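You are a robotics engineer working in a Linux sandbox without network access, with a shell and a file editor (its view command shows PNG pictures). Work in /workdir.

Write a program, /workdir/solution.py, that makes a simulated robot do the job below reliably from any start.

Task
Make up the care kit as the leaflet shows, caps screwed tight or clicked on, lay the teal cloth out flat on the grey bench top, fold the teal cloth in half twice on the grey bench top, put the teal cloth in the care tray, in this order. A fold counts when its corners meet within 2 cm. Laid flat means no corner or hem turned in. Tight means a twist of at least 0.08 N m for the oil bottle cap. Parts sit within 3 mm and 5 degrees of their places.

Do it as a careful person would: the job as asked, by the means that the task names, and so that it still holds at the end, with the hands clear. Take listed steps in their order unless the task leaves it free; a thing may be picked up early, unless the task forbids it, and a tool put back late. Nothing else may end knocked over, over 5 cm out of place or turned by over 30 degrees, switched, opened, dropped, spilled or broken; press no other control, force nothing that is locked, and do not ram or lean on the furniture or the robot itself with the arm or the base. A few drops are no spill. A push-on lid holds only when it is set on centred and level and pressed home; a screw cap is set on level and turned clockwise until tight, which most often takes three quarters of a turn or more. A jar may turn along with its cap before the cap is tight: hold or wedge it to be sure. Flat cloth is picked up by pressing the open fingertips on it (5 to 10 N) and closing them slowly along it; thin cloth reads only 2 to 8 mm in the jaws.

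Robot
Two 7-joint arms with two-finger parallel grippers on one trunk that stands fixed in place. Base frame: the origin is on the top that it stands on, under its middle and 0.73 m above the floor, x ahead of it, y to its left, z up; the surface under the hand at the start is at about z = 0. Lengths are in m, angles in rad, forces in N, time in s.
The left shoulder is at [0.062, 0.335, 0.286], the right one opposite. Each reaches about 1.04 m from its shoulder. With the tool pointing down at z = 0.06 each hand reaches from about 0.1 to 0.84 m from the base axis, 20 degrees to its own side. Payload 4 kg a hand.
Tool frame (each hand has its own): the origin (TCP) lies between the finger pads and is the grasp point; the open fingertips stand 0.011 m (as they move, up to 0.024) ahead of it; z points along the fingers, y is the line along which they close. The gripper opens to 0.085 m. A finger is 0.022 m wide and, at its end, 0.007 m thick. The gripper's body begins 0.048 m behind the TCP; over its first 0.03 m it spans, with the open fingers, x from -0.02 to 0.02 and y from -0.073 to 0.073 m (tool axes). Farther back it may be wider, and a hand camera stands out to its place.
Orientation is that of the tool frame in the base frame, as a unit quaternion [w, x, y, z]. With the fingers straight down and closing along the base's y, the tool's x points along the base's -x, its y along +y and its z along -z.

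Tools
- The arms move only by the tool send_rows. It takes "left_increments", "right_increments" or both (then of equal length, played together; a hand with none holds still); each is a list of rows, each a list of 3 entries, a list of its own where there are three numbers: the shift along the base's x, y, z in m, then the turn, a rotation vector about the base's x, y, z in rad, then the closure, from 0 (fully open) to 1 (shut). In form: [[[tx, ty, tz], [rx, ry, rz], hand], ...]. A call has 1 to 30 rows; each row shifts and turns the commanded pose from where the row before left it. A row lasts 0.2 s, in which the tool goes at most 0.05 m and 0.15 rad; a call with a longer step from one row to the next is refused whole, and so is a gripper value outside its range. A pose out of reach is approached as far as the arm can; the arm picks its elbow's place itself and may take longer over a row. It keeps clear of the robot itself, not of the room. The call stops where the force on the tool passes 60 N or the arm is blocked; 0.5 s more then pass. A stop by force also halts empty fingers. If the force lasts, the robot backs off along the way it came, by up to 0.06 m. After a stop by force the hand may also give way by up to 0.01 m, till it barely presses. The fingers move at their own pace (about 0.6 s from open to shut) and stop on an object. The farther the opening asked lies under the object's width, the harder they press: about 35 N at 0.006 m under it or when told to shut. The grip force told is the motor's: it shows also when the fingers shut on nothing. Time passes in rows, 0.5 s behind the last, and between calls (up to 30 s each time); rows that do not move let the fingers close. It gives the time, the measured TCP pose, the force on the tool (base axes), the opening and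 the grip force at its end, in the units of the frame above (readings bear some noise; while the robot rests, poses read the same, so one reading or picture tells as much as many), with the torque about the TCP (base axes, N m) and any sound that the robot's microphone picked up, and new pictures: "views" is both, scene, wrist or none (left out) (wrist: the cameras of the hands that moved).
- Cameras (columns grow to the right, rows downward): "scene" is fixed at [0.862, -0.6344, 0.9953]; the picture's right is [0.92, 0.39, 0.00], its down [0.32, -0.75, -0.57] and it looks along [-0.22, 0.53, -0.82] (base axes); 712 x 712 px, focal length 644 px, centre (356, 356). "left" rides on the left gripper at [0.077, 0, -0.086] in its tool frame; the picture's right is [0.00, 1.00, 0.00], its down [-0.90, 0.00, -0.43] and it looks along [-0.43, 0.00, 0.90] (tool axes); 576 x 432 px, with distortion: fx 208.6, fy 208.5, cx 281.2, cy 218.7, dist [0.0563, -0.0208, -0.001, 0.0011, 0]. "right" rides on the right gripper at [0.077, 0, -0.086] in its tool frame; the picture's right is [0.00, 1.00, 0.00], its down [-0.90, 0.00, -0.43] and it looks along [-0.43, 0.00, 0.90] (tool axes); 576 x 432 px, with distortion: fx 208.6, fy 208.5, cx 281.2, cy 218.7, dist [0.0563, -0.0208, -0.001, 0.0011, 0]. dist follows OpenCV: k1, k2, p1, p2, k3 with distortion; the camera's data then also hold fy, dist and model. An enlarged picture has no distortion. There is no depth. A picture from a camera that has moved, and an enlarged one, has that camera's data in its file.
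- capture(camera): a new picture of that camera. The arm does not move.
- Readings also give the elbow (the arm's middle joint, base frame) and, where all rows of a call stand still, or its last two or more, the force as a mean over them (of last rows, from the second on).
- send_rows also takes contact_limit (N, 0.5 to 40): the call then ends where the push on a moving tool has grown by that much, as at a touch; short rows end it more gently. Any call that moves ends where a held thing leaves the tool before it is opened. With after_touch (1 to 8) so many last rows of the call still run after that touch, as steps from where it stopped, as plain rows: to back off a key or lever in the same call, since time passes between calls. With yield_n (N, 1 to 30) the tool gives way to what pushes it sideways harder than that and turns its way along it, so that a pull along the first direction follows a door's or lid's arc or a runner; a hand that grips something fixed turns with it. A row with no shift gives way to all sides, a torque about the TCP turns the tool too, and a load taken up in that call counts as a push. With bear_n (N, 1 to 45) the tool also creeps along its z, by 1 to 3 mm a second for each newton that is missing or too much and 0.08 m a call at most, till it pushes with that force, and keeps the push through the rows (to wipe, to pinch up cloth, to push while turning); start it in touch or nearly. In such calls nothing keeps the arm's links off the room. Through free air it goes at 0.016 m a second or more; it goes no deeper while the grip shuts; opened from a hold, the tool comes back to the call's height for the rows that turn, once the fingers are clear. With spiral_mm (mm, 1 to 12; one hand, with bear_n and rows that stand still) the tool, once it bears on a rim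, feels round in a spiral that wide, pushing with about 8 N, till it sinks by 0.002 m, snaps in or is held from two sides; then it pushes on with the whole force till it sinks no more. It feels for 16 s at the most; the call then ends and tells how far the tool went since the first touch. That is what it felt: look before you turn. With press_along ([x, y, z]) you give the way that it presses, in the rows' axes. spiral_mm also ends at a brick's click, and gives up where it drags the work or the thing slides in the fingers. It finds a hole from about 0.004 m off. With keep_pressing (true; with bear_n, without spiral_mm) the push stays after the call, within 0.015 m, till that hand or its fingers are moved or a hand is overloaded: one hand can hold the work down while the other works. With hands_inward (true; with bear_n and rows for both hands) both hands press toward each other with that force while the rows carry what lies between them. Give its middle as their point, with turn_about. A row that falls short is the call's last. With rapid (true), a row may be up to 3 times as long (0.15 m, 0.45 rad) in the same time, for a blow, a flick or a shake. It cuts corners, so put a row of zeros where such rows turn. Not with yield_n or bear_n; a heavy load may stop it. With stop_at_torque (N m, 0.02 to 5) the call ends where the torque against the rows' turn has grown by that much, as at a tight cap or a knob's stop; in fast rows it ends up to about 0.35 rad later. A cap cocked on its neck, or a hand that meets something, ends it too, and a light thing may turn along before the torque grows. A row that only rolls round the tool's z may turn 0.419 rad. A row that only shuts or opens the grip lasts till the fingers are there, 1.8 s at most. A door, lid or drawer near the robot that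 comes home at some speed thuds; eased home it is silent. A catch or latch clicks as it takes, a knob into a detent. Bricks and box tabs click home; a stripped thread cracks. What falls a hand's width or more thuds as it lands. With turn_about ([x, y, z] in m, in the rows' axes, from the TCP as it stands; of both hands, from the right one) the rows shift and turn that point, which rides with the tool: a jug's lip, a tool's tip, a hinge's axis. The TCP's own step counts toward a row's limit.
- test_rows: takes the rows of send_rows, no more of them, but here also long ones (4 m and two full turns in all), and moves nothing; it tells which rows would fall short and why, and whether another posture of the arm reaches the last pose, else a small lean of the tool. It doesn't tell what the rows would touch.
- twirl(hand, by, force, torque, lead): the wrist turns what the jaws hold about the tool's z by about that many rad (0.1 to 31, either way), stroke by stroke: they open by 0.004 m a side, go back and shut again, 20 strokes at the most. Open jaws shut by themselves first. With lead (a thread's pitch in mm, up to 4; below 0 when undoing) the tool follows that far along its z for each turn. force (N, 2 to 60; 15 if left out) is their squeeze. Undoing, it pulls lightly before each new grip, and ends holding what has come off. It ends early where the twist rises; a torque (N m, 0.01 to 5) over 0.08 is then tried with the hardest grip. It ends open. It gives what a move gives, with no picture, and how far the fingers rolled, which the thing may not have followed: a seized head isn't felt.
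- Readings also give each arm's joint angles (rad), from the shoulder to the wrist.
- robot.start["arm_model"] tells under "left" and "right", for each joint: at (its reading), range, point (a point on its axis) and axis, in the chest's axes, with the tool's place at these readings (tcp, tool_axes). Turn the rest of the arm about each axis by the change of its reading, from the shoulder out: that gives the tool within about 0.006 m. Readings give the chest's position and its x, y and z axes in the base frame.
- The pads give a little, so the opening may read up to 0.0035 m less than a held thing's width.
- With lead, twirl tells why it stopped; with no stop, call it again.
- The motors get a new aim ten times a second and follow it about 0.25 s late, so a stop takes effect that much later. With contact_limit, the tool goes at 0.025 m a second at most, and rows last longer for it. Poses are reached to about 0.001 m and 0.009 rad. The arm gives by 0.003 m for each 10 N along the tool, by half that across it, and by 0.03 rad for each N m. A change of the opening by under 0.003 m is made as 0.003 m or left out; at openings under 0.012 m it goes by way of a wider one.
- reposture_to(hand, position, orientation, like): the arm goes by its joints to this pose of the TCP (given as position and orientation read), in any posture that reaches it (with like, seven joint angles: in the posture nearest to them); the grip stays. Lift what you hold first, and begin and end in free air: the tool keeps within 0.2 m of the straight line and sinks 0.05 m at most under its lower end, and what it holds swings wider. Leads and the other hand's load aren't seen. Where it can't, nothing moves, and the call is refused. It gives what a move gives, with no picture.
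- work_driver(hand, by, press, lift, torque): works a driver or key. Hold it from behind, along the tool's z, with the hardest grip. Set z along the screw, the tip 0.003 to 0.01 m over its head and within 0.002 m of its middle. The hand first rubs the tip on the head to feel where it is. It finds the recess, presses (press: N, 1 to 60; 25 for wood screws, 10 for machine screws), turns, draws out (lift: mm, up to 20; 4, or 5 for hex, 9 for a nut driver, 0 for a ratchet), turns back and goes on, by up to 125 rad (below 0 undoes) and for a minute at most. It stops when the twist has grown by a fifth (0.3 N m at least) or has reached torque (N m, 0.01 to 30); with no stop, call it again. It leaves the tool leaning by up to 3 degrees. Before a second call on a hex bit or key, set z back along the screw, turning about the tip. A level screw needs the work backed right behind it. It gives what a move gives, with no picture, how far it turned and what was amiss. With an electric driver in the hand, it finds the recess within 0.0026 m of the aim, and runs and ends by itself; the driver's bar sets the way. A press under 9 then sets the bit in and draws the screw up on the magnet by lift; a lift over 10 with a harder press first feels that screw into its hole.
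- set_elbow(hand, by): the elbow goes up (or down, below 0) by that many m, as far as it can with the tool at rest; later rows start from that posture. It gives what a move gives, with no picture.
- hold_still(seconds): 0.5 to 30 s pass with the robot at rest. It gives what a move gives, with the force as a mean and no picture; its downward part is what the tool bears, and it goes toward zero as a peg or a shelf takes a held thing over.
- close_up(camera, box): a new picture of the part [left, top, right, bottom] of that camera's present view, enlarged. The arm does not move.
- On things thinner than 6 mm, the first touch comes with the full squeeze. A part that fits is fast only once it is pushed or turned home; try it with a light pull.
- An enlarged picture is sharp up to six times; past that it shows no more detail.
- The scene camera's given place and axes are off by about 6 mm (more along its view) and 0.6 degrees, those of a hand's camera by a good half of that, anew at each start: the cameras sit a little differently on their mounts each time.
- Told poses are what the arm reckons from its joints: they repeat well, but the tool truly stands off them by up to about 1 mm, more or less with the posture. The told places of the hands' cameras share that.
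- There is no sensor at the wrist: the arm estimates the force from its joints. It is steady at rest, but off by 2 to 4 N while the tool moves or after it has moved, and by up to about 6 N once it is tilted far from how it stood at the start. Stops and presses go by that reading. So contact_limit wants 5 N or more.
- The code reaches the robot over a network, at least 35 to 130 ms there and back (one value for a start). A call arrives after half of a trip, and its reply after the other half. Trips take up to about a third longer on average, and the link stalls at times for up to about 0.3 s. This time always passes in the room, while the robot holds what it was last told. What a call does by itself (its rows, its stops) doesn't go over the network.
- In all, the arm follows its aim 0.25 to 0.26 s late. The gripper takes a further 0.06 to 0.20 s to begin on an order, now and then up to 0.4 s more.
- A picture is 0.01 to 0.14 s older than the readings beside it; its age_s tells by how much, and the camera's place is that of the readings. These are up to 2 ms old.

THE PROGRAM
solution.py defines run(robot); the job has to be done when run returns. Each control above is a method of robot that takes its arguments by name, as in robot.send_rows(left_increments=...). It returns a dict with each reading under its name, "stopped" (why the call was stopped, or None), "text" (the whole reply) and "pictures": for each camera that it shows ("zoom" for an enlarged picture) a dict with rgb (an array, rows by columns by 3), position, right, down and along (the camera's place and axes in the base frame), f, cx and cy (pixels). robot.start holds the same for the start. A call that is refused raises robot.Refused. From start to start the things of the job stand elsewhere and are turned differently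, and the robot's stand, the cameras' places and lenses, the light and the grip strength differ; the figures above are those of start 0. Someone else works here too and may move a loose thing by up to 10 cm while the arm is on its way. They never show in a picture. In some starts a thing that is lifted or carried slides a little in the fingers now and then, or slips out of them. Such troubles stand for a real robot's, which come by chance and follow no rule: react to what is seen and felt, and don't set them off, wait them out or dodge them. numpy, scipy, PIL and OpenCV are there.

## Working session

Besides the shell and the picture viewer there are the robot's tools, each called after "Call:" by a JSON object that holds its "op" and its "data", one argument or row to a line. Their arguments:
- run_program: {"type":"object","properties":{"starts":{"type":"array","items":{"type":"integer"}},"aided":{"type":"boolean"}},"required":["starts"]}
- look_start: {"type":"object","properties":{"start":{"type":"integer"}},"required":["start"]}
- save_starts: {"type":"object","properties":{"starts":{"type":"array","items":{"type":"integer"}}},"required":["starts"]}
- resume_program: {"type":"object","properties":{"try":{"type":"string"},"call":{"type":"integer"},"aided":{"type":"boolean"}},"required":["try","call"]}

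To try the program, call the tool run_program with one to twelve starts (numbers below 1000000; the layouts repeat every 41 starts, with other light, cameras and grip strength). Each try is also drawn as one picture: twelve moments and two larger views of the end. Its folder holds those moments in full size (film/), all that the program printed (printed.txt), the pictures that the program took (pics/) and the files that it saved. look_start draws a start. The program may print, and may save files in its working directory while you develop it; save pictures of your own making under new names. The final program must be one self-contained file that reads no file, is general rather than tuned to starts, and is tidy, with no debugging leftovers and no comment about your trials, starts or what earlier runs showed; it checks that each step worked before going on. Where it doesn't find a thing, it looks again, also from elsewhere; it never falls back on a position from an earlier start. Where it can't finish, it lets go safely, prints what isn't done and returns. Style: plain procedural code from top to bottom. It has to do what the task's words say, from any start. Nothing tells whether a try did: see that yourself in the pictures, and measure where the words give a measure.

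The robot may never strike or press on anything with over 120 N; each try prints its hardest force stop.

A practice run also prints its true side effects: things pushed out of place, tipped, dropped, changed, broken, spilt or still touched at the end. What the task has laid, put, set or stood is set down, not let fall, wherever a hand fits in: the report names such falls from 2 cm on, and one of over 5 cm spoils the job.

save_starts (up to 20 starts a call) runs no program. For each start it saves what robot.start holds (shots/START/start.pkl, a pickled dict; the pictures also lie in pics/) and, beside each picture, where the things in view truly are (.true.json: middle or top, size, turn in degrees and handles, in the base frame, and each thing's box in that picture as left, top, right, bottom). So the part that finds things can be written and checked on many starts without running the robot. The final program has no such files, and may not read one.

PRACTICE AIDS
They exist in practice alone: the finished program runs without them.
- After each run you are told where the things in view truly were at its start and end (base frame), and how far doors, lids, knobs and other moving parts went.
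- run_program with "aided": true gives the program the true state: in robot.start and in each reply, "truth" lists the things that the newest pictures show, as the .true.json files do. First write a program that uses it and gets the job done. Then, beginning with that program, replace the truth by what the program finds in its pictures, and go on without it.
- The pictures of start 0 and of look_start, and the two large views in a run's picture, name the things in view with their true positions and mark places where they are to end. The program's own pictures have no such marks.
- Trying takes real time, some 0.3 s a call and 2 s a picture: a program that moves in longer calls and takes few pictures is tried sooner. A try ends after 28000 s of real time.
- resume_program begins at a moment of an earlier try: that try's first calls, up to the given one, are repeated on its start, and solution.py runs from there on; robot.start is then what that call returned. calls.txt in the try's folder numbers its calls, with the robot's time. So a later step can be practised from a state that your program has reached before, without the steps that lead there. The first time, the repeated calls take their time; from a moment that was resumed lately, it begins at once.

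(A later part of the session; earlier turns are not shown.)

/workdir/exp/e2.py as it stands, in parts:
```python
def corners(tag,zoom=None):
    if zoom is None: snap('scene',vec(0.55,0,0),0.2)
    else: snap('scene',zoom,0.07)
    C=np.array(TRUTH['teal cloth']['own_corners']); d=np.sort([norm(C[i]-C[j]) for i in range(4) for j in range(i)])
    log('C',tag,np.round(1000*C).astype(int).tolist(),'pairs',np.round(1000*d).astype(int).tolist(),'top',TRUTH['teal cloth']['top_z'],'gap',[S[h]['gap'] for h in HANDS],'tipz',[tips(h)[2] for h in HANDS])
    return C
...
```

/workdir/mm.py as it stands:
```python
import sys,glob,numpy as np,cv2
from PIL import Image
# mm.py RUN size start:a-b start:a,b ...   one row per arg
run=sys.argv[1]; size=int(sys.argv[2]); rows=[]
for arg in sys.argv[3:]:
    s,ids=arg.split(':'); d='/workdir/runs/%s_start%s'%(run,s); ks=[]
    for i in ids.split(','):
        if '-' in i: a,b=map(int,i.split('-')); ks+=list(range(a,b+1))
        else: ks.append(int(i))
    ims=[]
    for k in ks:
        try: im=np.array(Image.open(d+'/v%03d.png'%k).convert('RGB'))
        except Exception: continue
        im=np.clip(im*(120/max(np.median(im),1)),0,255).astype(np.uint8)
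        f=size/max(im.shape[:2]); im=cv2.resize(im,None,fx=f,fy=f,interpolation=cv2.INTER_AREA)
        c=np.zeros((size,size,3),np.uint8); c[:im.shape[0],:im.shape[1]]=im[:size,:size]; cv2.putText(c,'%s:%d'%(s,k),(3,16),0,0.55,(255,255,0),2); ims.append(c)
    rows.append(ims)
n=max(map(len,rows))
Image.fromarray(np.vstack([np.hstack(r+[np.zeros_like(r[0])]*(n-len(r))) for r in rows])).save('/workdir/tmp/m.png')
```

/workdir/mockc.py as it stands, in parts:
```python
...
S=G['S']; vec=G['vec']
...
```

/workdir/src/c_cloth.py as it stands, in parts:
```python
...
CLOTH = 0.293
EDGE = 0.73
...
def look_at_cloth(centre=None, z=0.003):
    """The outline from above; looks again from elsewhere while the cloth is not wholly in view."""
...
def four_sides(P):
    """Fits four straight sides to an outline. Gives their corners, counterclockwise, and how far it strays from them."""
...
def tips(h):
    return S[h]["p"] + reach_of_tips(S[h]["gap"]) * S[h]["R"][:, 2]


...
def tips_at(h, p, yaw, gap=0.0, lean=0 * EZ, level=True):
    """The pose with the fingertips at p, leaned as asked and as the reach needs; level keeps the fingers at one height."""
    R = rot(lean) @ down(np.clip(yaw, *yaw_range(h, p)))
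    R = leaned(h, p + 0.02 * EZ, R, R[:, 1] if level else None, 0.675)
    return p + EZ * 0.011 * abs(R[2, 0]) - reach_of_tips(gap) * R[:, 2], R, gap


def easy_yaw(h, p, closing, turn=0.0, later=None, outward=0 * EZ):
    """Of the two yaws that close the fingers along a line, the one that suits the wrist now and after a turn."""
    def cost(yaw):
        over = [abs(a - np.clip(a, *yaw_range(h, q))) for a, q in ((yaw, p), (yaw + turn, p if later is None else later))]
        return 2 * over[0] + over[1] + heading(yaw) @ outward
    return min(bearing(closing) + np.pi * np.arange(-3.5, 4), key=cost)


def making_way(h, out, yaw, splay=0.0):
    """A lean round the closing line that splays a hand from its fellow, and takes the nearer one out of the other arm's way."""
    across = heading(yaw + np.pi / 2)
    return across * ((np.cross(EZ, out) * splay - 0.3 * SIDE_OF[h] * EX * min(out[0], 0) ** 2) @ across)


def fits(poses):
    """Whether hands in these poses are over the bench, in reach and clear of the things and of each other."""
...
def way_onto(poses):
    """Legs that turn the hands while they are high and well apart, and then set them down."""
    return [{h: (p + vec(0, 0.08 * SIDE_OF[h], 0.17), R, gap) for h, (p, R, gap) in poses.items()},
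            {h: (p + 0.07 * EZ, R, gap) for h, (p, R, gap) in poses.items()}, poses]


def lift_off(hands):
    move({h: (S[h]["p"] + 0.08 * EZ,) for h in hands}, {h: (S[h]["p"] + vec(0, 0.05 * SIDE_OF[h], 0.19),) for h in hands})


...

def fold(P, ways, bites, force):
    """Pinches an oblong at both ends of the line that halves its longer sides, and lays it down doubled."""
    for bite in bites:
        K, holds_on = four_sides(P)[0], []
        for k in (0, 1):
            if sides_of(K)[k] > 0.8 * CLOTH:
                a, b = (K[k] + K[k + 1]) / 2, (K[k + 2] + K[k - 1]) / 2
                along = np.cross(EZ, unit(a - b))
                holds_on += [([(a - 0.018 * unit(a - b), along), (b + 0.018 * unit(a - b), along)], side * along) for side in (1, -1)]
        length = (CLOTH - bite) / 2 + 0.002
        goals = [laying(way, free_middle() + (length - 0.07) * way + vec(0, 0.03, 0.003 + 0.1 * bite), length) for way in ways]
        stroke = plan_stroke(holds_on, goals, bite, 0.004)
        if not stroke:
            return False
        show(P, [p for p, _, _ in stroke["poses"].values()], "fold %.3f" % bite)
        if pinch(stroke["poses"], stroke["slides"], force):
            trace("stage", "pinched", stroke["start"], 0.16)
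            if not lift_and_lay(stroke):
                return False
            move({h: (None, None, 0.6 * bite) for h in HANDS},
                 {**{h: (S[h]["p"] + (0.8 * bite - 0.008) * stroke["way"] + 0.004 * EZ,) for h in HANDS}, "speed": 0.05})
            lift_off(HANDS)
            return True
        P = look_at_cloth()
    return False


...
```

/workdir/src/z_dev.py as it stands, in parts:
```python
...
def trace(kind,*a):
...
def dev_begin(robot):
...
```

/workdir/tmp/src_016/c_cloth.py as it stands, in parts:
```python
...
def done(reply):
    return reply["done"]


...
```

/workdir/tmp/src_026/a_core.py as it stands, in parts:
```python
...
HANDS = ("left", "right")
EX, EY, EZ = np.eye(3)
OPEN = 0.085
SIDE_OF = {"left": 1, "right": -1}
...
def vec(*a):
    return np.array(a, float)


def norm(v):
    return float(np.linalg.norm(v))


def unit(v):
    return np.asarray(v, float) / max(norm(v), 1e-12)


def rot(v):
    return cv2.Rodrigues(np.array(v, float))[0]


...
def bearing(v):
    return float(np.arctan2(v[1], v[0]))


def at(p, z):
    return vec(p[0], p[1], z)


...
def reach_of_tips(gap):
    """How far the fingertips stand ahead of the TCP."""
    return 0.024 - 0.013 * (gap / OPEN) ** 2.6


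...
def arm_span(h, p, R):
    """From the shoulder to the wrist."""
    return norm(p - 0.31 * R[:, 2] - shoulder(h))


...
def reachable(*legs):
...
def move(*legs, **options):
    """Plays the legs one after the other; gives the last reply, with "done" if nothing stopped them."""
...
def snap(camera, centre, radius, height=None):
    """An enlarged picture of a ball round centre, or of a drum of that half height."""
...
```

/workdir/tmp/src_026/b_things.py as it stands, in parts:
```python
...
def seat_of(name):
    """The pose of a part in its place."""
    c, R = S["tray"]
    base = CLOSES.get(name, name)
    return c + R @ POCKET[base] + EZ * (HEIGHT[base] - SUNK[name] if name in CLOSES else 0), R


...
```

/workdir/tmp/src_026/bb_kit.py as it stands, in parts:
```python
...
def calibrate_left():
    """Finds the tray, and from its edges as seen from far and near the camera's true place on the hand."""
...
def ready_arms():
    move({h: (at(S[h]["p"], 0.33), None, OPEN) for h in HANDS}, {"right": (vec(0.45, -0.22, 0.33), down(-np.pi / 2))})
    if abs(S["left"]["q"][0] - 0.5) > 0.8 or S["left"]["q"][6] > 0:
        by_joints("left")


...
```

View /workdir/tmp/m.png

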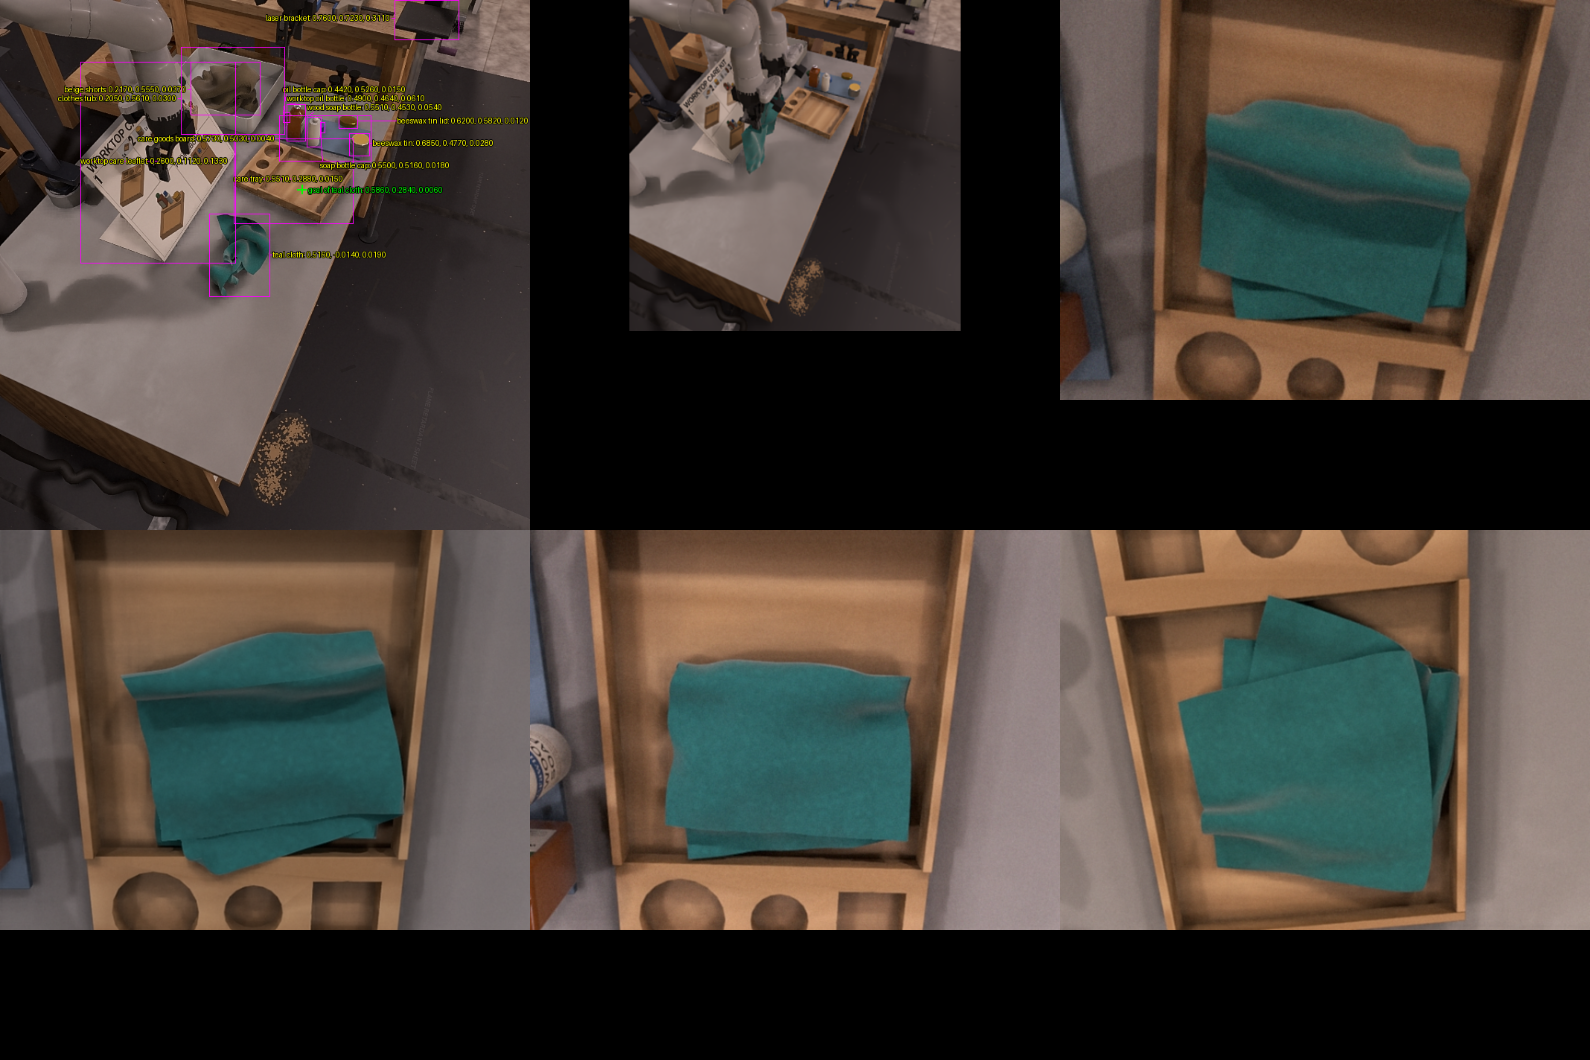

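```bash
cd /workdir && cp -r src tmp/src_029 && python3 - <<'E'
s=open('src/c_cloth.py').read()
i=s.index('def fold(P, ways, bites, force):')
open('src/c_cloth.py','w').write(s[:i].rstrip()+'\n')
E
cat > src/d_fold.py <<'E'


# ---------------------------------------------------------------- folding and stowing the cloth

T = dict(over=0.045, inset=0.022, back=0.013, slant=0.7, mid=1.0, end=0.65, roll0=0.5, roll1=2.95, lean=0.08, flip=0.0, top=0.10)


def corners_from(P, ahead):
    """The outline's corners: near right, far right, far left and near left, with the far side facing ahead."""
    K = four_sides(P)[0]
    return np.roll(K, 2 - np.argmax((K + np.roll(K, 1, 0)) @ ahead), 0)


def slide(K, y, marks, gap):
    """Presses on the cloth and draws it till its far side overhangs the bench's front edge squarely, its middle at y.

    marks: for each hand, how far behind that side and how far to the left it presses.
    """
    ahead, far = unit(K[1] + K[2] - K[0] - K[3]), (K[1] + K[2]) / 2
    turn, depth = -bearing(ahead), np.mean([back for back, _ in marks.values()])
    first, last = far - depth * ahead, vec(EDGE + T["over"] - depth, y, 0)

    def place(h, t):
        return first + t * (last - first) + rot(EZ * (t - 1) * turn) @ vec(depth - marks[h][0], marks[h][1], 0.003)

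    def poses(t):
        outs = {h: unit(at(place(h, t) - first - t * (last - first), 0)) for h in marks}
        return {h: tips_at(h, place(h, t), yaws[h] + t * turn, gap, making_way(h, outs[h], yaws[h] + t * turn)) for h in marks}
    yaws = {h: easy_yaw(h, place(h, 0), np.cross(EZ, ahead), turn, place(h, 1), 0.1 * EX) for h in marks}
    legs = [{**poses(t), "speed": 0.075} for t in (0.25, 0.5, 0.75, 1)]
    trace("SLIDE", np.degrees(turn), first, last, [fits(poses(t)) for t in (0, 0.5, 1)], np.degrees(list(yaws.values())))
    if not done(move(*way_onto(poses(0)))):
        return False
    slid = done(move({"rows": 3}, *legs, {"rows": 1}, bear_n=5))
    trace("stage", "slid", last, 0.2)
    lift_off(marks)
    return slid


def from_the_side(h, p, way, slant, roll, gap=0.0, lean=0.0):
    """The pose of a hand that comes in from its side at a slant, rolled about its axis, with its lower fingertip at p."""
    out = SIDE_OF[h] * np.cross(EZ, way)
    z, up = -out * np.sin(slant) - EZ * np.cos(slant), EZ * np.sin(slant) - out * np.cos(slant)
    x = way * np.cos(roll + T["flip"]) + up * np.sin(roll + T["flip"])
    R = rot(lean * np.cross(way, EZ)) @ np.column_stack([x, np.cross(z, x), z])
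    return p + np.sign(R[2, 1]) * R[:, 1] * gap / 2 - reach_of_tips(gap) * R[:, 2], R, gap


def both(middle, half, way, slant, roll, gap=0.0, lean=0.0, speed=0.12):
    """A leg that brings the hands' lower fingertips either side of middle."""
    return {"speed": speed, **{h: from_the_side(h, middle + side * half * np.cross(EZ, way), way, slant, roll, gap, lean)
                               for h, side in SIDE_OF.items()}}


def clamp(middle, half, way, droop):
    """Takes the overhanging corners by their faces, each with a finger from below."""
    low, how = middle - droop, (way, T["slant"], T["roll0"])
    legs = [both(at(middle - 0.06 * EX, 0.17), half + 0.09, *how, OPEN, T["lean"], 0.24),
            both(at(low, 0.03), half + 0.06, *how, OPEN, T["lean"], 0.24),
            both(low - 0.022 * EZ, half + 0.06, *how, OPEN, T["lean"]),
            both(low - 0.022 * EZ, half + 0.008, *how, OPEN, T["lean"], 0.08)]
    trace("CLAMP", middle, half, droop, [[arm_span(h, *leg[h][:2]) for h in HANDS] for leg in legs], reachable(*legs))
    if not done(move(*legs)):
        return False
    trace("stage", "under", middle, half + 0.06)
    for h in HANDS: snap(h, tips(h), 0.07)
    move(both(middle, half, *how, OPEN, T["lean"], 0.05),
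         *[both(middle, half, *how, gap, T["lean"]) for gap in (0.07, 0.055, 0.04, 0.027, 0.015, 0)], {"rows": 3})
    trace("GAPS", [S[h]["gap"] for h in HANDS], [S[h]["force"] for h in HANDS])
    trace("stage", "clamped", middle, half + 0.06)
    for h in HANDS: snap(h, tips(h), 0.07)
    return True


def unclamp(middle, half, way, slant, roll):
    """Opens the upper fingers and draws the hands out from under the corners."""
    move(both(middle, half, way, slant, roll, 0.02), {"rows": 2}, both(middle + 0.004 * EZ, half + 0.04, way, slant, roll, 0.02, speed=0.06),
         both(middle + 0.06 * EZ, half + 0.05, way, slant, roll, 0.02, speed=0.2))


def fold(K, droop, layers):
    """Takes the overhanging end over to the near one."""
    way, half = unit(K[1] + K[2] - K[0] - K[3]), norm(K[3] - K[0]) / 2 - T["inset"]
    last = (K[0] + K[3]) / 2 + T["back"] * way + (0.007 + 0.002 * layers) * EZ
    first = at(last + (CLOTH - 2 * T["back"]) * way, 0.006)
    if not clamp(first, half, way, droop):
        return False
    legs = []
    for t in np.linspace(0, 1, 11)[1:]:
        height = min(T["top"], 0.24 * t, 0.24 * (1 - t))
        slant = np.interp(t, (0, 0.35, 0.6, 1), (T["slant"], T["mid"], T["mid"], T["end"]))
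        roll = np.interp(t, (0, 0.3, 0.6, 1), (T["roll0"], 1.4, 1.8, T["roll1"]))
        legs.append(both(first + t * (last - first) + height * EZ, half - 0.04 * height, way, slant, roll, 0, T["lean"] * (1 - t)))
    trace("FOLD", reachable(*legs))
    move(*legs[:5])
    trace("stage", "hang", (first + last) / 2 + 0.05 * EZ, 0.2)
    move(*legs[5:])
    trace("stage", "laid", last + 0.05 * EX, 0.2)
    for h in HANDS: snap(h, tips(h), 0.07)
    unclamp(last, half, way, T["end"], T["roll1"])
    return True
E
cat > exp/f1.py <<'E'
def run(robot):
    dev_begin(robot); S['trailing']=EY
    ready_arms(); calibrate_left()
    S['things']={n:seat_of(n) for n in NAMES}
    sid=S['sid']
    if sid==2: T.update(flip=np.pi,roll0=0.0,roll1=2.55)
    if sid==4: T.update(slant=0.85,roll0=0.4,lean=0.05)
    if sid==7: T.update(flip=np.pi,roll0=-0.25,roll1=2.55,slant=0.85)
    for w,y in ((CLOTH,-0.11),(CLOTH/2,-0.05)):
        look_at_cloth()
        x=EDGE+T['over']
        K=np.array([(x-CLOTH,y-w/2,0),(x,y-w/2,0),(x,y+w/2,0),(x-CLOTH,y+w/2,0)])
        fold(K,vec(0.005,0,0.015),25)
    look_at_cloth()
E
./build.sh exp/f1.py && cat build.sh && cat mockc.py | head -60
```

```text
1867 solution.py
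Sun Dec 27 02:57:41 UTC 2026
#!/bin/bash
cd /workdir; cat src/*.py "$@" > solution.py; python3 -c "import ast;ast.parse(open('solution.py').read())"; wc -l solution.py; date
import sys,os,glob,numpy as np,time
from mock import *
src=open('/workdir/solution.py').read()
os.makedirs('tmp/mock',exist_ok=True); os.system('rm -f tmp/mock/*'); os.chdir('tmp/mock')
G={}; exec(compile(src,'solution.py','exec'),G)
S=G['S']; vec=G['vec']
pics=[f for f in sorted(glob.glob('/workdir/runs/026_start%s/v*.pkl'%sys.argv[2])) if pickle.load(open(f,'rb'))['camera']!='scene'][7:]
robot=Mock(9,pics); G['dev_begin'](robot)
S['tray']=(vec(0.54,0.29,0),G['rot'](vec(0,0,float(sys.argv[1]))))
S['things']={n:G['seat_of'](n) for n in G['NAMES']}
S['left']['white']=np.array([120,120,120.]); S['trailing']=G['EY']
v=G['snap']('left',vec(.5,0,0),.3,0.0); G['set_white']([v]); robot.k=0
S['sid']=int(sys.argv[2])
t=time.time()
try: G['open_cloth']()
except G['Failed'] as e: print(e)
def rect(c,a,b,yaw):
    K=[c+G['rot'](vec(0,0,yaw))@vec(x*a/2,y*b/2,0) for x,y in((1,1),(-1,1),(-1,-1),(1,-1))]
    return np.vstack([np.linspace(p,q,int(np.linalg.norm(q-p)*1000),endpoint=False) for p,q in zip(K,K[1:]+K[:1])])
m=G['free_middle'](); EX,EY,EZ=np.eye(3); heading=G['heading']
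P=rect(m,.283,.285,0.05); G['smooth_out'](P)
P=rect(m,.293,.293,0.05)
print(G['fold'](P,[heading(a+b) for a in (np.pi/2,-np.pi/2) for b in (0.1,-0.1)],(.04,.052),7))
P=rect(m+.03*EY,.293,.148,0.05)
way=EX*np.sign(-S['tray'][1][:,1]@vec(1,0.3,0))
print(G['fold'](P,[way],(.07,),10))
P=rect(m+.03*EY,.148,.148,0.05)
print(G['stow'](P)); print(time.time()-t)
```

Call:
{"op": "run_program", "data": {
  "starts": [0,2,4,7],
  "aided": true
}}

```text
start 0: the program ran to its end; ended at 90 s after 58 calls; force stops 0; side effects: none; picture: runs/030_start0/film.png
truly, at the start (base frame, m): care tray middle [0.551, 0.288, 0.015], turned 82.0 degrees; beeswax tin middle [0.685, 0.477, 0.028], turned -174.0 degrees; wood soap bottle middle [0.551, 0.453, 0.054], turned 161.0 degrees; worktop oil bottle middle [0.49, 0.464, 0.061], turned 92.0 degrees; oil bottle cap middle [0.442, 0.526, 0.015], turned -42.0 degrees; soap bottle cap middle [0.55, 0.516, 0.018], turned 160.0 degrees; beeswax tin lid middle [0.62, 0.582, 0.012], turned 62.0 degrees; teal cloth middle [0.516, -0.014, 0.019], its own corners [[0.54, -0.124, 0.001], [0.534, -0.014, 0.001], [0.412, 0.083, 0.011], [0.575, -0.045, 0.001]], 24% lying open; grey bench top top [0.34, 0.113, 0.0], turned 90.0 degrees; care tray top [0.586, 0.284, 0.006], turned 82.0 degrees; worktop care leaflet middle [0.26, 0.112, 0.133], turned 90.0 degrees; care goods board middle [0.573, 0.503, 0.004], turned 92.0 degrees; beige shorts middle [0.217, 0.555, 0.037], its own corners (two of the hem, then the upper outer ends) [[0.226, 0.606, 0.005], [0.107, 0.599, 0.005], [0.094, 0.49, 0.009], [0.244, 0.465, 0.007]], the middle of its top edge [0.139, 0.536, 0.005], 19% lying open; laser bracket middle [0.76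, 0.723, 0.311], slid to -0.0 (shut 0.0, open 0.16); clothes tub middle [0.205, 0.561, 0.03], turned -180.0 degrees
truly, at the end (base frame, m): care tray middle [0.551, 0.288, 0.015], turned 82.0 degrees; beeswax tin middle [0.685, 0.477, 0.028], turned -174.0 degrees; wood soap bottle middle [0.551, 0.453, 0.054], turned 161.0 degrees; worktop oil bottle middle [0.49, 0.464, 0.061], turned 92.0 degrees; oil bottle cap middle [0.442, 0.526, 0.015], turned -42.0 degrees; soap bottle cap middle [0.55, 0.516, 0.018], turned 160.0 degrees; beeswax tin lid middle [0.62, 0.582, 0.012], turned 62.0 degrees; teal cloth middle [0.516, -0.014, 0.019], its own corners [[0.54, -0.124, 0.001], [0.534, -0.014, 0.001], [0.412, 0.083, 0.011], [0.575, -0.045, 0.001]], 24% lying open; grey bench top top [0.34, 0.113, 0.0], turned 90.0 degrees; care tray top [0.586, 0.284, 0.006], turned 82.0 degrees; worktop care leaflet middle [0.26, 0.112, 0.133], turned 90.0 degrees
truly, parts that move: laser bracket slides from 0 (shut) to 160 (open) mm: -0 at the start, -0 to -0 on the way, -0 at the end; laser pole crank turns from 0 (shut) to 2880 (open) degrees: -0 at the start, -0 to -0 on the way, -0 at the end

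start 2: the program ran to its end; ended at 94 s after 61 calls; force stops 0; side effects: none; picture: runs/030_start2/film.png
truly, at the start (base frame, m): care tray middle [0.533, 0.308, 0.015], turned 91.0 degrees; beeswax tin middle [0.644, 0.468, 0.028], turned 90.0 degrees; wood soap bottle middle [0.56, 0.464, 0.054], turned 90.0 degrees; worktop oil bottle middle [0.492, 0.455, 0.061], turned 135.0 degrees; oil bottle cap middle [0.495, 0.531, 0.017], turned 126.0 degrees; soap bottle cap middle [0.502, 0.611, 0.01], turned 169.0 degrees; beeswax tin lid middle [0.623, 0.58, 0.012], turned 44.0 degrees; teal cloth middle [0.571, 0.004, 0.021], its own corners [[0.606, -0.1, 0.001], [0.588, -0.012, 0.002], [0.482, 0.105, 0.001], [0.61, -0.014, 0.035]], 19% lying open; grey bench top top [0.34, 0.112, 0.0], turned 90.0 degrees; care tray top [0.568, 0.308, 0.006], turned 91.0 degrees; worktop care leaflet middle [0.26, 0.112, 0.133], turned 90.0 degrees; care goods board middle [0.56, 0.5, 0.004], turned 90.0 degrees; beige shorts middle [0.217, 0.555, 0.037], its own corners (two of the hem, then the upper outer ends) [[0.227, 0.606, 0.005], [0.107, 0.599, 0.005], [0.095, 0.49, 0.009], [0.244, 0.465, 0.007]], the middle of its top edge [0.14, 0.536, 0.005], 19% lying open; laser bracket middle [0.76, 0.723, 0.311], slid to -0.0 (shut 0.0, open 0.16); clothes tub middle [0.205, 0.561, 0.03], turned 180.0 degrees
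truly, at the end (base frame, m): care tray middle [0.533, 0.308, 0.015], turned 91.0 degrees; beeswax tin middle [0.644, 0.468, 0.028], turned 90.0 degrees; wood soap bottle middle [0.56, 0.464, 0.054], turned 90.0 degrees; worktop oil bottle middle [0.492, 0.455, 0.061], turned 135.0 degrees; oil bottle cap middle [0.495, 0.531, 0.017], turned 126.0 degrees; soap bottle cap middle [0.502, 0.611, 0.01], turned 169.0 degrees; beeswax tin lid middle [0.623, 0.58, 0.012], turned 44.0 degrees; teal cloth middle [0.571, 0.004, 0.021], its own corners [[0.606, -0.1, 0.001], [0.588, -0.012, 0.002], [0.482, 0.105, 0.001], [0.61, -0.014, 0.035]], 19% lying open; grey bench top top [0.34, 0.112, 0.0], turned 90.0 degrees; care tray top [0.568, 0.308, 0.006], turned 91.0 degrees; worktop care leaflet middle [0.26, 0.112, 0.133], turned 90.0 degrees
truly, parts that move: laser bracket slides from 0 (shut) to 160 (open) mm: -0 at the start, -0 to -0 on the way, -0 at the end; laser pole crank turns from 0 (shut) to 2880 (open) degrees: -0 at the start, -0 to -0 on the way, -0 at the end

start 4: the program ran to its end; ended at 91 s after 57 calls; force stops 0; side effects: none; picture: runs/030_start4/film.png
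truly, at the start (base frame, m): care tray middle [0.547, 0.289, 0.015], turned 79.0 degrees; beeswax tin middle [0.676, 0.497, 0.028], turned 47.0 degrees; wood soap bottle middle [0.524, 0.48, 0.054], turned 148.0 degrees; worktop oil bottle middle [0.399, 0.486, 0.055], turned 165.0 degrees; oil bottle cap middle [0.444, 0.542, 0.017], turned 168.0 degrees; soap bottle cap middle [0.565, 0.589, 0.01], turned -107.0 degrees; beeswax tin lid middle [0.635, 0.621, 0.007], turned -82.0 degrees; teal cloth middle [0.454, 0.006, 0.018], its own corners [[0.498, -0.106, 0.006], [0.486, -0.003, 0.001], [0.355, 0.081, 0.009], [0.433, -0.05, 0.038]], 25% lying open; grey bench top top [0.34, 0.112, 0.0], turned 90.0 degrees; care tray top [0.581, 0.283, 0.006], turned 79.0 degrees; worktop care leaflet middle [0.26, 0.112, 0.133], turned 90.0 degrees; care goods board middle [0.556, 0.498, 0.004], turned 90.0 degrees; beige shorts middle [0.217, 0.555, 0.037], its own corners (two of the hem, then the upper outer ends) [[0.226, 0.606, 0.005], [0.106, 0.599, 0.005], [0.093, 0.49, 0.009], [0.243, 0.465, 0.007]], the middle of its top edge [0.139, 0.537, 0.005], 19% lying open; clothes tub middle [0.205, 0.56, 0.03], turned 180.0 degrees; laser bracket middle [0.76, 0.723, 0.311], slid to -0.0 (shut 0.0, open 0.16)
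truly, at the end (base frame, m): care tray middle [0.547, 0.289, 0.015], turned 79.0 degrees; beeswax tin middle [0.676, 0.497, 0.028], turned 47.0 degrees; wood soap bottle middle [0.524, 0.48, 0.054], turned 148.0 degrees; worktop oil bottle middle [0.399, 0.486, 0.055], turned 165.0 degrees; oil bottle cap middle [0.444, 0.542, 0.017], turned 168.0 degrees; soap bottle cap middle [0.565, 0.589, 0.01], turned -107.0 degrees; beeswax tin lid middle [0.635, 0.621, 0.007], turned -82.0 degrees; teal cloth middle [0.454, 0.006, 0.018], its own corners [[0.498, -0.106, 0.006], [0.486, -0.003, 0.001], [0.355, 0.081, 0.009], [0.433, -0.05, 0.038]], 25% lying open; grey bench top top [0.34, 0.112, 0.0], turned 90.0 degrees; care tray top [0.581, 0.283, 0.006], turned 79.0 degrees; worktop care leaflet middle [0.26, 0.112, 0.133], turned 90.0 degrees
truly, parts that move: laser bracket slides from 0 (shut) to 160 (open) mm: -0 at the start, -0 to -0 on the way, -0 at the end; laser pole crank turns from 0 (shut) to 2880 (open) degrees: -0 at the start, -0 to -0 on the way, -0 at the end; spares carton back bottom flap turns from 90 (shut) to 0 (open) degrees: 0 at the start, 0 to 0 on the way, 0 at the end; spares carton right bottom flap turns from 90 (shut) to 0 (open) degrees: -0 at the start, -0 to -0 on the way, -0 at the end; spares carton front bottom flap turns from 90 (shut) to 0 (open) degrees: 0 at the start, 0 to 0 on the way, 0 at the end; spares carton left bottom flap turns from 90 (shut) to 0 (open) degrees: 0 at the start, 0 to 0 on the way, 0 at the end; spares carton left wall turns from 90 (shut) to 0 (open) degrees: 2 at the start, 2 to 2 on the way, 2 at the end

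start 7: the program ran to its end; ended at 95 s after 63 calls; force stops 0; side effects: none; picture: runs/030_start7/film.png
truly, at the start (base frame, m): care tray middle [0.522, 0.293, 0.015], turned 90.0 degrees; beeswax tin middle [0.696, 0.457, 0.026], turned -31.0 degrees; wood soap bottle middle [0.56, 0.464, 0.054], turned 90.0 degrees; worktop oil bottle middle [0.476, 0.464, 0.061], turned 90.0 degrees; oil bottle cap middle [0.476, 0.538, 0.017], turned 90.0 degrees; soap bottle cap middle [0.536, 0.602, 0.01], turned 90.0 degrees; beeswax tin lid middle [0.624, 0.617, 0.007], turned 33.0 degrees; teal cloth middle [0.499, 0.015, 0.018], its own corners [[0.541, -0.095, 0.001], [0.521, 0.005, 0.002], [0.387, 0.109, 0.001], [0.567, 0.026, 0.01]], 23% lying open; grey bench top top [0.34, 0.113, 0.0], turned 90.0 degrees; care tray top [0.557, 0.293, 0.006], turned 90.0 degrees; worktop care leaflet middle [0.26, 0.112, 0.133], turned 90.0 degrees; care goods board middle [0.56, 0.5, 0.004], turned 90.0 degrees; laser bracket middle [0.76, 0.723, 0.311], slid to -0.0 (shut 0.0, open 0.16); beige shorts middle [0.217, 0.555, 0.037], its own corners (two of the hem, then the upper outer ends) [[0.226, 0.606, 0.005], [0.107, 0.599, 0.005], [0.094, 0.49, 0.009], [0.244, 0.465, 0.007]], the middle of its top edge [0.139, 0.536, 0.005], 19% lying open; clothes tub middle [0.205, 0.561, 0.03], turned -180.0 degrees; blue quick clamp release tab middle [0.507, 0.941, 0.163], slid to -0.0 (shut 0.0, open 0.004)
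truly, at the end (base frame, m): care tray middle [0.522, 0.293, 0.015], turned 90.0 degrees; beeswax tin middle [0.696, 0.457, 0.026], turned -31.0 degrees; wood soap bottle middle [0.56, 0.464, 0.054], turned 90.0 degrees; worktop oil bottle middle [0.476, 0.464, 0.061], turned 90.0 degrees; oil bottle cap middle [0.476, 0.538, 0.017], turned 90.0 degrees; soap bottle cap middle [0.536, 0.602, 0.01], turned 90.0 degrees; beeswax tin lid middle [0.624, 0.617, 0.007], turned 33.0 degrees; teal cloth middle [0.499, 0.015, 0.018], its own corners [[0.541, -0.095, 0.001], [0.521, 0.005, 0.002], [0.387, 0.109, 0.001], [0.567, 0.026, 0.01]], 23% lying open; grey bench top top [0.34, 0.113, 0.0], turned 90.0 degrees; care tray top [0.557, 0.293, 0.006], turned 90.0 degrees; worktop care leaflet middle [0.26, 0.112, 0.133], turned 90.0 degrees
truly, parts that move: laser bracket slides from 0 (shut) to 160 (open) mm: -0 at the start, -0 to -0 on the way, -0 at the end; blue quick clamp release tab slides from 0 (shut) to 4 (open) mm: -0 at the start, -0 to -0 on the way, -0 at the end; laser pole crank turns from 0 (shut) to 2880 (open) degrees: -0 at the start, -0 to -0 on the way, -0 at the end
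```

```bash
cd /workdir && for s in 0 2 4 7; do echo == $s; grep -v snap runs/030_start$s/log.txt | awk '/CLAMP/{p=1} p' | grep -E "CLAMP|FOLD|test|OFF|GAPS|stopped" | cut -c1-420; done; grep -v snap runs/030_start0/log.txt | awk '/CLAMP/{p=1} p' | grep mv | cut -c1-260 | head -12; python3 mm.py 030 400 0:$(grep -m1 "STAGE under" runs/030_start0/log.txt | awk '{print $3","$3+3","$3+6","$3+7}') 2:$(grep -m1 "STAGE under" runs/030_start2/log.txt | awk '{print $3","$3+3","$3+6","$3+7}') 0:$(grep "STAGE under" runs/030_start0/log.txt | tail -1| awk '{print $3","$3+3","$3+6","$3+7}')
```

```text
== 0
CLAMP [0.762, -0.11, 0.006] 0.1245 [0.005, 0.0, 0.015] ((0.6207 0.6425) (0.6598 0.6706) (0.6616 0.6724) (0.6696 0.6633)) True
GAPS (0.0 0.0) ([-0.3, -0.3, 0.1] [-3.4, 0.7, -1.3])
FOLD True
CLAMP [0.762, -0.05, 0.006] 0.0512 [0.005, 0.0, 0.015] ((0.6218 0.6201) (0.6615 0.6553) (0.6633 0.6571) (0.6723 0.6584)) True
GAPS (0.0 0.0) ([0.3, 0.6, -0.4] [-2.8, 0.3, -0.2])
FOLD True
== 2
CLAMP [0.762, -0.11, 0.006] 0.1245 [0.005, 0.0, 0.015] ((0.6416 0.6614) (0.6802 0.6895) (0.6815 0.6908) (0.6897 0.6822)) True
GAPS (0.0 0.0) ([0.0, 0.6, -1.7] [0.4, 0.9, 1.5])
FOLD True
CLAMP [0.762, -0.05, 0.006] 0.0512 [0.005, 0.0, 0.015] ((0.6428 0.6405) (0.682 0.6754) (0.6832 0.6767) (0.6924 0.6783)) True
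GAPS (0.0 0.0) ([0.6, 0.9, -1.2] [-0.8, -0.4, 1.9])
FOLD True
== 4
CLAMP [0.762, -0.11, 0.006] 0.1245 [0.005, 0.0, 0.015] ((0.6259 0.6601) (0.6698 0.6924) (0.674 0.6964) (0.6791 0.6849)) True
GAPS (0.0 0.0) ([-0.6, -1.0, -1.1] [-1.3, 0.1, -3.4])
FOLD True
CLAMP [0.762, -0.05, 0.006] 0.0512 [0.005, 0.0, 0.015] ((0.6263 0.6305) (0.6707 0.6702) (0.6749 0.6744) (0.681 0.6728)) True
GAPS (0.0 0.0) ([0.8, -0.6, -0.1] [-0.2, 0.8, -2.6])
FOLD True
== 7
CLAMP [0.762, -0.11, 0.006] 0.1245 [0.005, 0.0, 0.015] ((0.6458 0.6785) (0.6895 0.711) (0.6933 0.7147) (0.6984 0.7035)) True
GAPS (0.0 0.0) ([-1.8, 2.5, 0.0] [1.5, 1.0, 1.3])
FOLD True
CLAMP [0.762, -0.05, 0.006] 0.0512 [0.005, 0.0, 0.015] ((0.6461 0.65) (0.6904 0.6897) (0.6942 0.6935) (0.7002 0.6921)) True
GAPS (0.0 0.0) ([-2.0, 1.2, -1.2] [0.9, 0.8, 1.6])
FOLD True
  mv t=29.7 w=87 (l 18 [0.7352, 0.0012, -0.0007] e [1.1, 0.1, -0.4] gap 0.0853 0.1 F [0.7, 0.9, -0.9] q7 0.726 ) (r 18 [0.7339, -0.2212, -0.0002] e [-0.2, -0.1, 0.1] gap 0.0853 0.0 F [-2.2, -0.4, -1.3] q7 1.152 )
  mv t=33.1 w=99 (l 13 [0.7611, 0.0303, 0.0235] e [0.6, 0.3, -0.8] gap 0.0 26.8 F [-0.3, -0.3, 0.1] q7 0.679 ) (r 13 [0.7603, -0.2504, 0.024] e [-0.2, -0.4, -0.3] gap 0.0 27.6 F [-3.4, 0.7, -1.3] q7 1.042 )
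  mv t=36.7 w=113 (l 13 [0.629, 0.0308, 0.1443] e [1.0, 0.1, -0.2] gap 0.0 26.9 F [1.0, 0.7, 0.6] q7 2.005 ) (r 13 [0.6281, -0.2515, 0.1443] e [0.1, -0.8, -0.2] gap 0.0 27.3 F [-3.6, -0.5, 0.1] q7 2.461 )
  mv t=43.4 w=128 (l 52 [0.536, 0.0309, 0.1017] e [2.1, 1.0, -0.0] gap 0.0 26.2 F [0.8, -0.9, 0.2] q7 2.538 ) (r 52 [0.5347, -0.2509, 0.1024] e [0.8, -1.0, 0.7] gap 0.0 27.4 F [-1.4, 0.1, -0.9] q7 0.127 )
  mv t=48.3 w=137 (l 52 [0.4958, 0.0296, 0.0765] e [0.8, 0.6, 0.4] gap 0.0 26.4 F [1.1, -0.8, -0.9] q7 2.733 ) (r 52 [0.4962, -0.2505, 0.0773] e [1.2, -1.5, 1.2] gap 0.0 27.8 F [-1.5, -0.2, -0.2] q7 -2.187 )
  mv t=51.0 w=144 (l 9 [0.4976, 0.0714, 0.143] e [0.7, 0.4, 1.2] gap 0.0202 0.0 F [0.7, -0.1, -0.2] q7 2.656 ) (r 9 [0.4975, -0.2908, 0.1417] e [0.6, 0.2, -0.1] gap 0.0202 0.1 F [-2.6, -0.3, -0.6] q7 -2.274 )
  mv t=56.8 w=150 (l 26 [0.5217, -0.0302, 0.3452] e [0.7, -0.2, 1.2] gap 0.0853 0.0 F [0.6, -0.4, -1.6] q7 -0.648 ) (r 26 [0.4214, -0.4489, 0.2789] e [1.4, 1.1, -1.1] gap 0.085 0.1 F [-1.2, 1.8, -1.6] q7 0.401 )
  mv t=62.3 w=159 (l 20 [0.7358, -0.0112, 0.0005] e [1.7, 1.0, 0.8] gap 0.0857 0.0 F [0.5, 2.8, -0.7] q7 0.648 ) (r 20 [0.734, -0.0883, -0.0005] e [-0.1, -0.5, -0.2] gap 0.0857 0.1 F [-2.6, -3.0, -0.6] q7 0.918 )
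  mv t=65.8 w=167 (l 13 [0.7598, 0.0166, 0.0242] e [-0.7, -0.1, -0.1] gap 0.0 26.2 F [0.3, 0.6, -0.4] q7 0.627 ) (r 13 [0.7596, -0.1163, 0.0239] e [-0.9, 0.4, -0.4] gap 0.0 28.2 F [-2.8, 0.3, -0.2] q7 0.857 )
  mv t=69.4 w=176 (l 13 [0.6273, 0.0172, 0.1448] e [-0.7, -0.2, 0.3] gap 0.0 26.7 F [0.1, 0.0, -1.0] q7 1.874 ) (r 13 [0.627, -0.1174, 0.1444] e [-1.0, 0.0, -0.1] gap 0.0 27.9 F [-2.3, -0.8, 0.0] q7 2.236 )
  mv t=76.2 w=192 (l 52 [0.5097, 0.0157, 0.0866] e [0.4, -0.4, 1.1] gap 0.0 25.6 F [1.2, 0.8, -0.1] q7 2.471 ) (r 52 [0.5097, -0.1165, 0.0863] e [0.4, -0.4, 0.8] gap 0.0 27.8 F [-2.6, -0.9, 0.2] q7 0.609 )
  mv t=81.2 w=202 (l 52 [0.4963, 0.0162, 0.0777] e [1.3, 0.4, 1.6] gap 0.0 26.1 F [0.7, -0.2, -0.7] q7 2.529 ) (r 52 [0.4971, -0.1166, 0.0774] e [2.1, -0.8, 1.3] gap 0.0 27.8 F [-2.7, 0.8, -1.7] q7 -2.407 )
```

View /workdir/tmp/m.png

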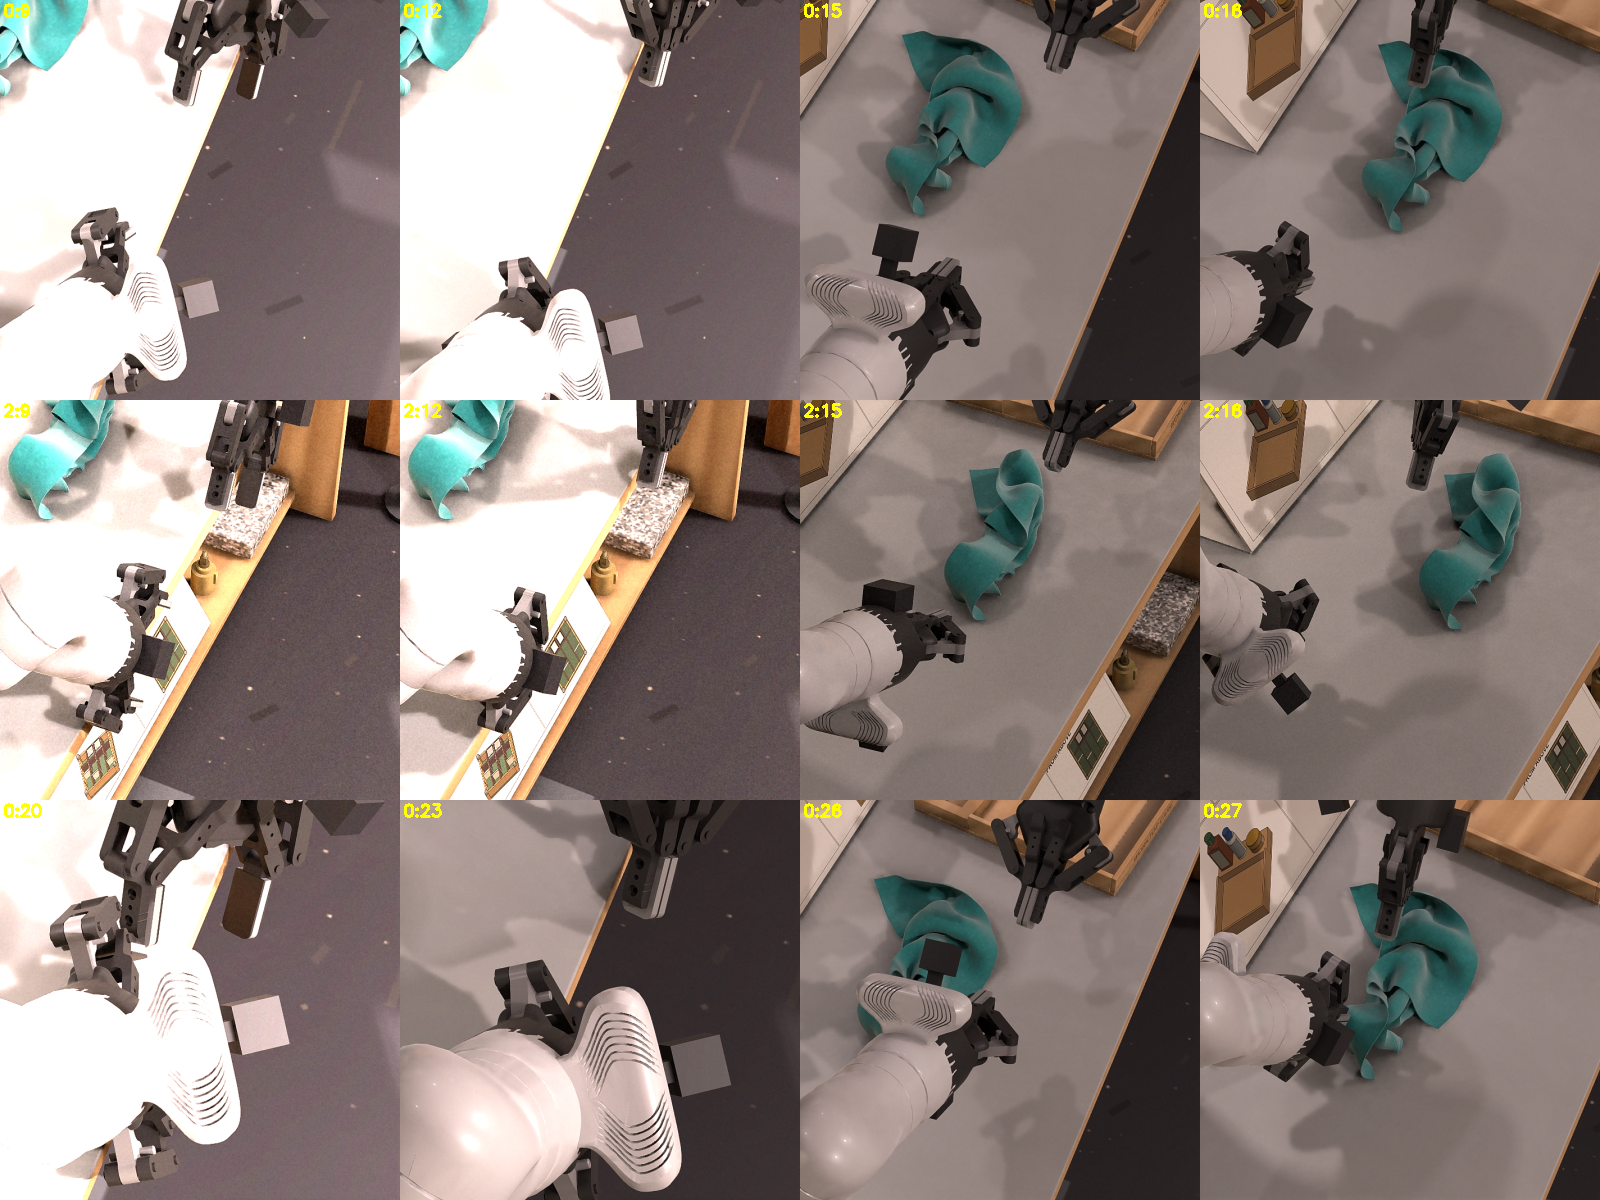

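```bash
cd /workdir && for s in 2 7 4; do echo == $s; grep -v snap runs/030_start$s/log.txt | awk '/CLAMP/{p=1} p' | grep mv | awk '{print $2,$4,$5,$6,$7,$8}{for(i=1;i<=NF;i++) if($i=="q7") printf "   q7 %s", $(i+1); print ""}' | paste - - | head -13; done; grep -i "joint" runs/030_start0/calls.txt | head -3; head -c 600 runs/030_start0/calls.txt
```

```text
== 2
t=34.7 (l 34 [0.7531, 0.0483, 0.0057]	   q7 3.079   q7 -2.496
t=36.1 (l 34 [0.753, -0.0037, 0.0061]	   q7 3.023   q7 -2.51
t=39.7 (l 13 [0.7585, 0.0293, 0.025]	   q7 3.044   q7 -2.543
t=46.7 (l 52 [0.7415, 0.0299, 0.0465]	   q7 -0.92   q7 -2.115
t=51.7 (l 52 [0.6288, 0.0293, 0.1459]	   q7 -0.869   q7 -0.541
t=54.5 (l 10 [0.4956, 0.0294, 0.0767]	   q7 -0.168   q7 0.559
t=57.4 (l 9 [0.5008, 0.0729, 0.1413]	   q7 -0.241   q7 0.464
t=59.8 (l 8 [0.5213, -0.03, 0.3445]	   q7 -0.705   q7 0.586
t=66.7 (l 34 [0.7536, 0.0365, 0.0054]	   q7 2.971   q7 -2.56
t=68.9 (l 34 [0.7544, -0.0128, 0.0052]	   q7 2.929   q7 -2.618
t=73.2 (l 13 [0.7592, 0.0145, 0.0245]	   q7 2.943   q7 -2.641
t=80.4 (l 52 [0.7421, 0.0177, 0.0459]	   q7 -1.005   q7 -2.206
t=85.6 (l 52 [0.628, 0.0179, 0.1443]	   q7 -0.963   q7 -0.599
== 7
t=33.9 (l 35 [0.7649, 0.0552, 0.0299]	   q7 2.962   q7 -2.838
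t=36.2 (l 35 [0.7681, 0.0062, 0.0109]	   q7 2.943   q7 -2.808
t=40.4 (l 13 [0.7574, 0.03, 0.0205]	   q7 2.944   q7 -2.772
t=47.4 (l 51 [0.7398, 0.0329, 0.0447]	   q7 -1.098   q7 -2.281
t=52.4 (l 51 [0.6278, 0.0321, 0.1459]	   q7 -0.86   q7 -0.538
t=55.0 (l 10 [0.4955, 0.0292, 0.0764]	   q7 -0.182   q7 0.588
t=57.8 (l 9 [0.5008, 0.0729, 0.1414]	   q7 -0.255   q7 0.499
t=60.8 (l 8 [0.5229, -0.0294, 0.3431]	   q7 -0.702   q7 0.67
t=67.7 (l 35 [0.7649, 0.0416, 0.0288]	   q7 2.859   q7 -2.833
t=70.0 (l 35 [0.7681, -0.0059, 0.0092]	   q7 2.855   q7 -2.869
t=74.9 (l 13 [0.7565, 0.0141, 0.0214]	   q7 2.833   q7 -2.822
t=82.1 (l 51 [0.7388, 0.0171, 0.042]	   q7 -1.173   q7 -2.33
t=87.0 (l 51 [0.6268, 0.0171, 0.1429]	   q7 -0.965   q7 -0.604
== 4
t=30.3 (l 18 [0.7382, 0.0068, 0.007]	   q7 0.698   q7 1.045
t=33.8 (l 13 [0.7604, 0.0316, 0.0205]	   q7 0.658   q7 0.929
t=37.5 (l 13 [0.6276, 0.0303, 0.1433]	   q7 1.967   q7 2.482
t=44.3 (l 52 [0.5344, 0.029, 0.101]	   q7 2.484   q7 0.138
t=49.4 (l 52 [0.4964, 0.0291, 0.076]	   q7 2.653   q7 -2.19
t=52.2 (l 9 [0.4978, 0.0708, 0.1413]	   q7 2.709   q7 -2.272
t=58.2 (l 26 [0.5224, -0.0298, 0.3433]	   q7 -0.641   q7 0.393
t=63.0 (l 20 [0.7408, -0.0088, 0.0043]	   q7 0.679   q7 0.885
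t=66.6 (l 13 [0.7613, 0.0198, 0.0211]	   q7 0.644   q7 0.824
t=70.3 (l 13 [0.6285, 0.0178, 0.1446]	   q7 1.93   q7 2.272
t=77.0 (l 52 [0.51, 0.0161, 0.0855]	   q7 2.574   q7 0.616
t=82.0 (l 52 [0.4968, 0.0166, 0.0772]	   q7 2.632   q7 -2.402
t=84.8 (l 9 [0.4964, 0.0585, 0.1419]	   q7 2.66   q7 -2.517
1 3.2 s send_rows
2 4.2 s send_rows
3 4.2 s close_up
4 7.0 s send_rows
5 7.1 s close_up
6 9.9 s send_rows
7 9.9 s close_up
8 12.7 s send_rows
9 12.8 s close_up
10 15.0 s send_rows
11 15.0 s close_up
12 17.8 s send_rows
13 17.9 s close_up
14 20.7 s send_rows
15 20.8 s close_up
16 25.2 s send_rows
17 25.3 s close_up
18 25.5 s test_rows
19 29.7 s send_rows
20 29.8 s close_up
21 29.9 s close_up
22 29.9 s close_up
23 33.1 s send_rows
24 33.2 s close_up
25 33.3 s close_up
26 33.4 s close_up
27 33.5 s test_rows
28 36.7 s send_rows
29 36.7 s close_up
30 43.4 s send_rows
31 48.3 s send_rows
32 48.4 s c
```

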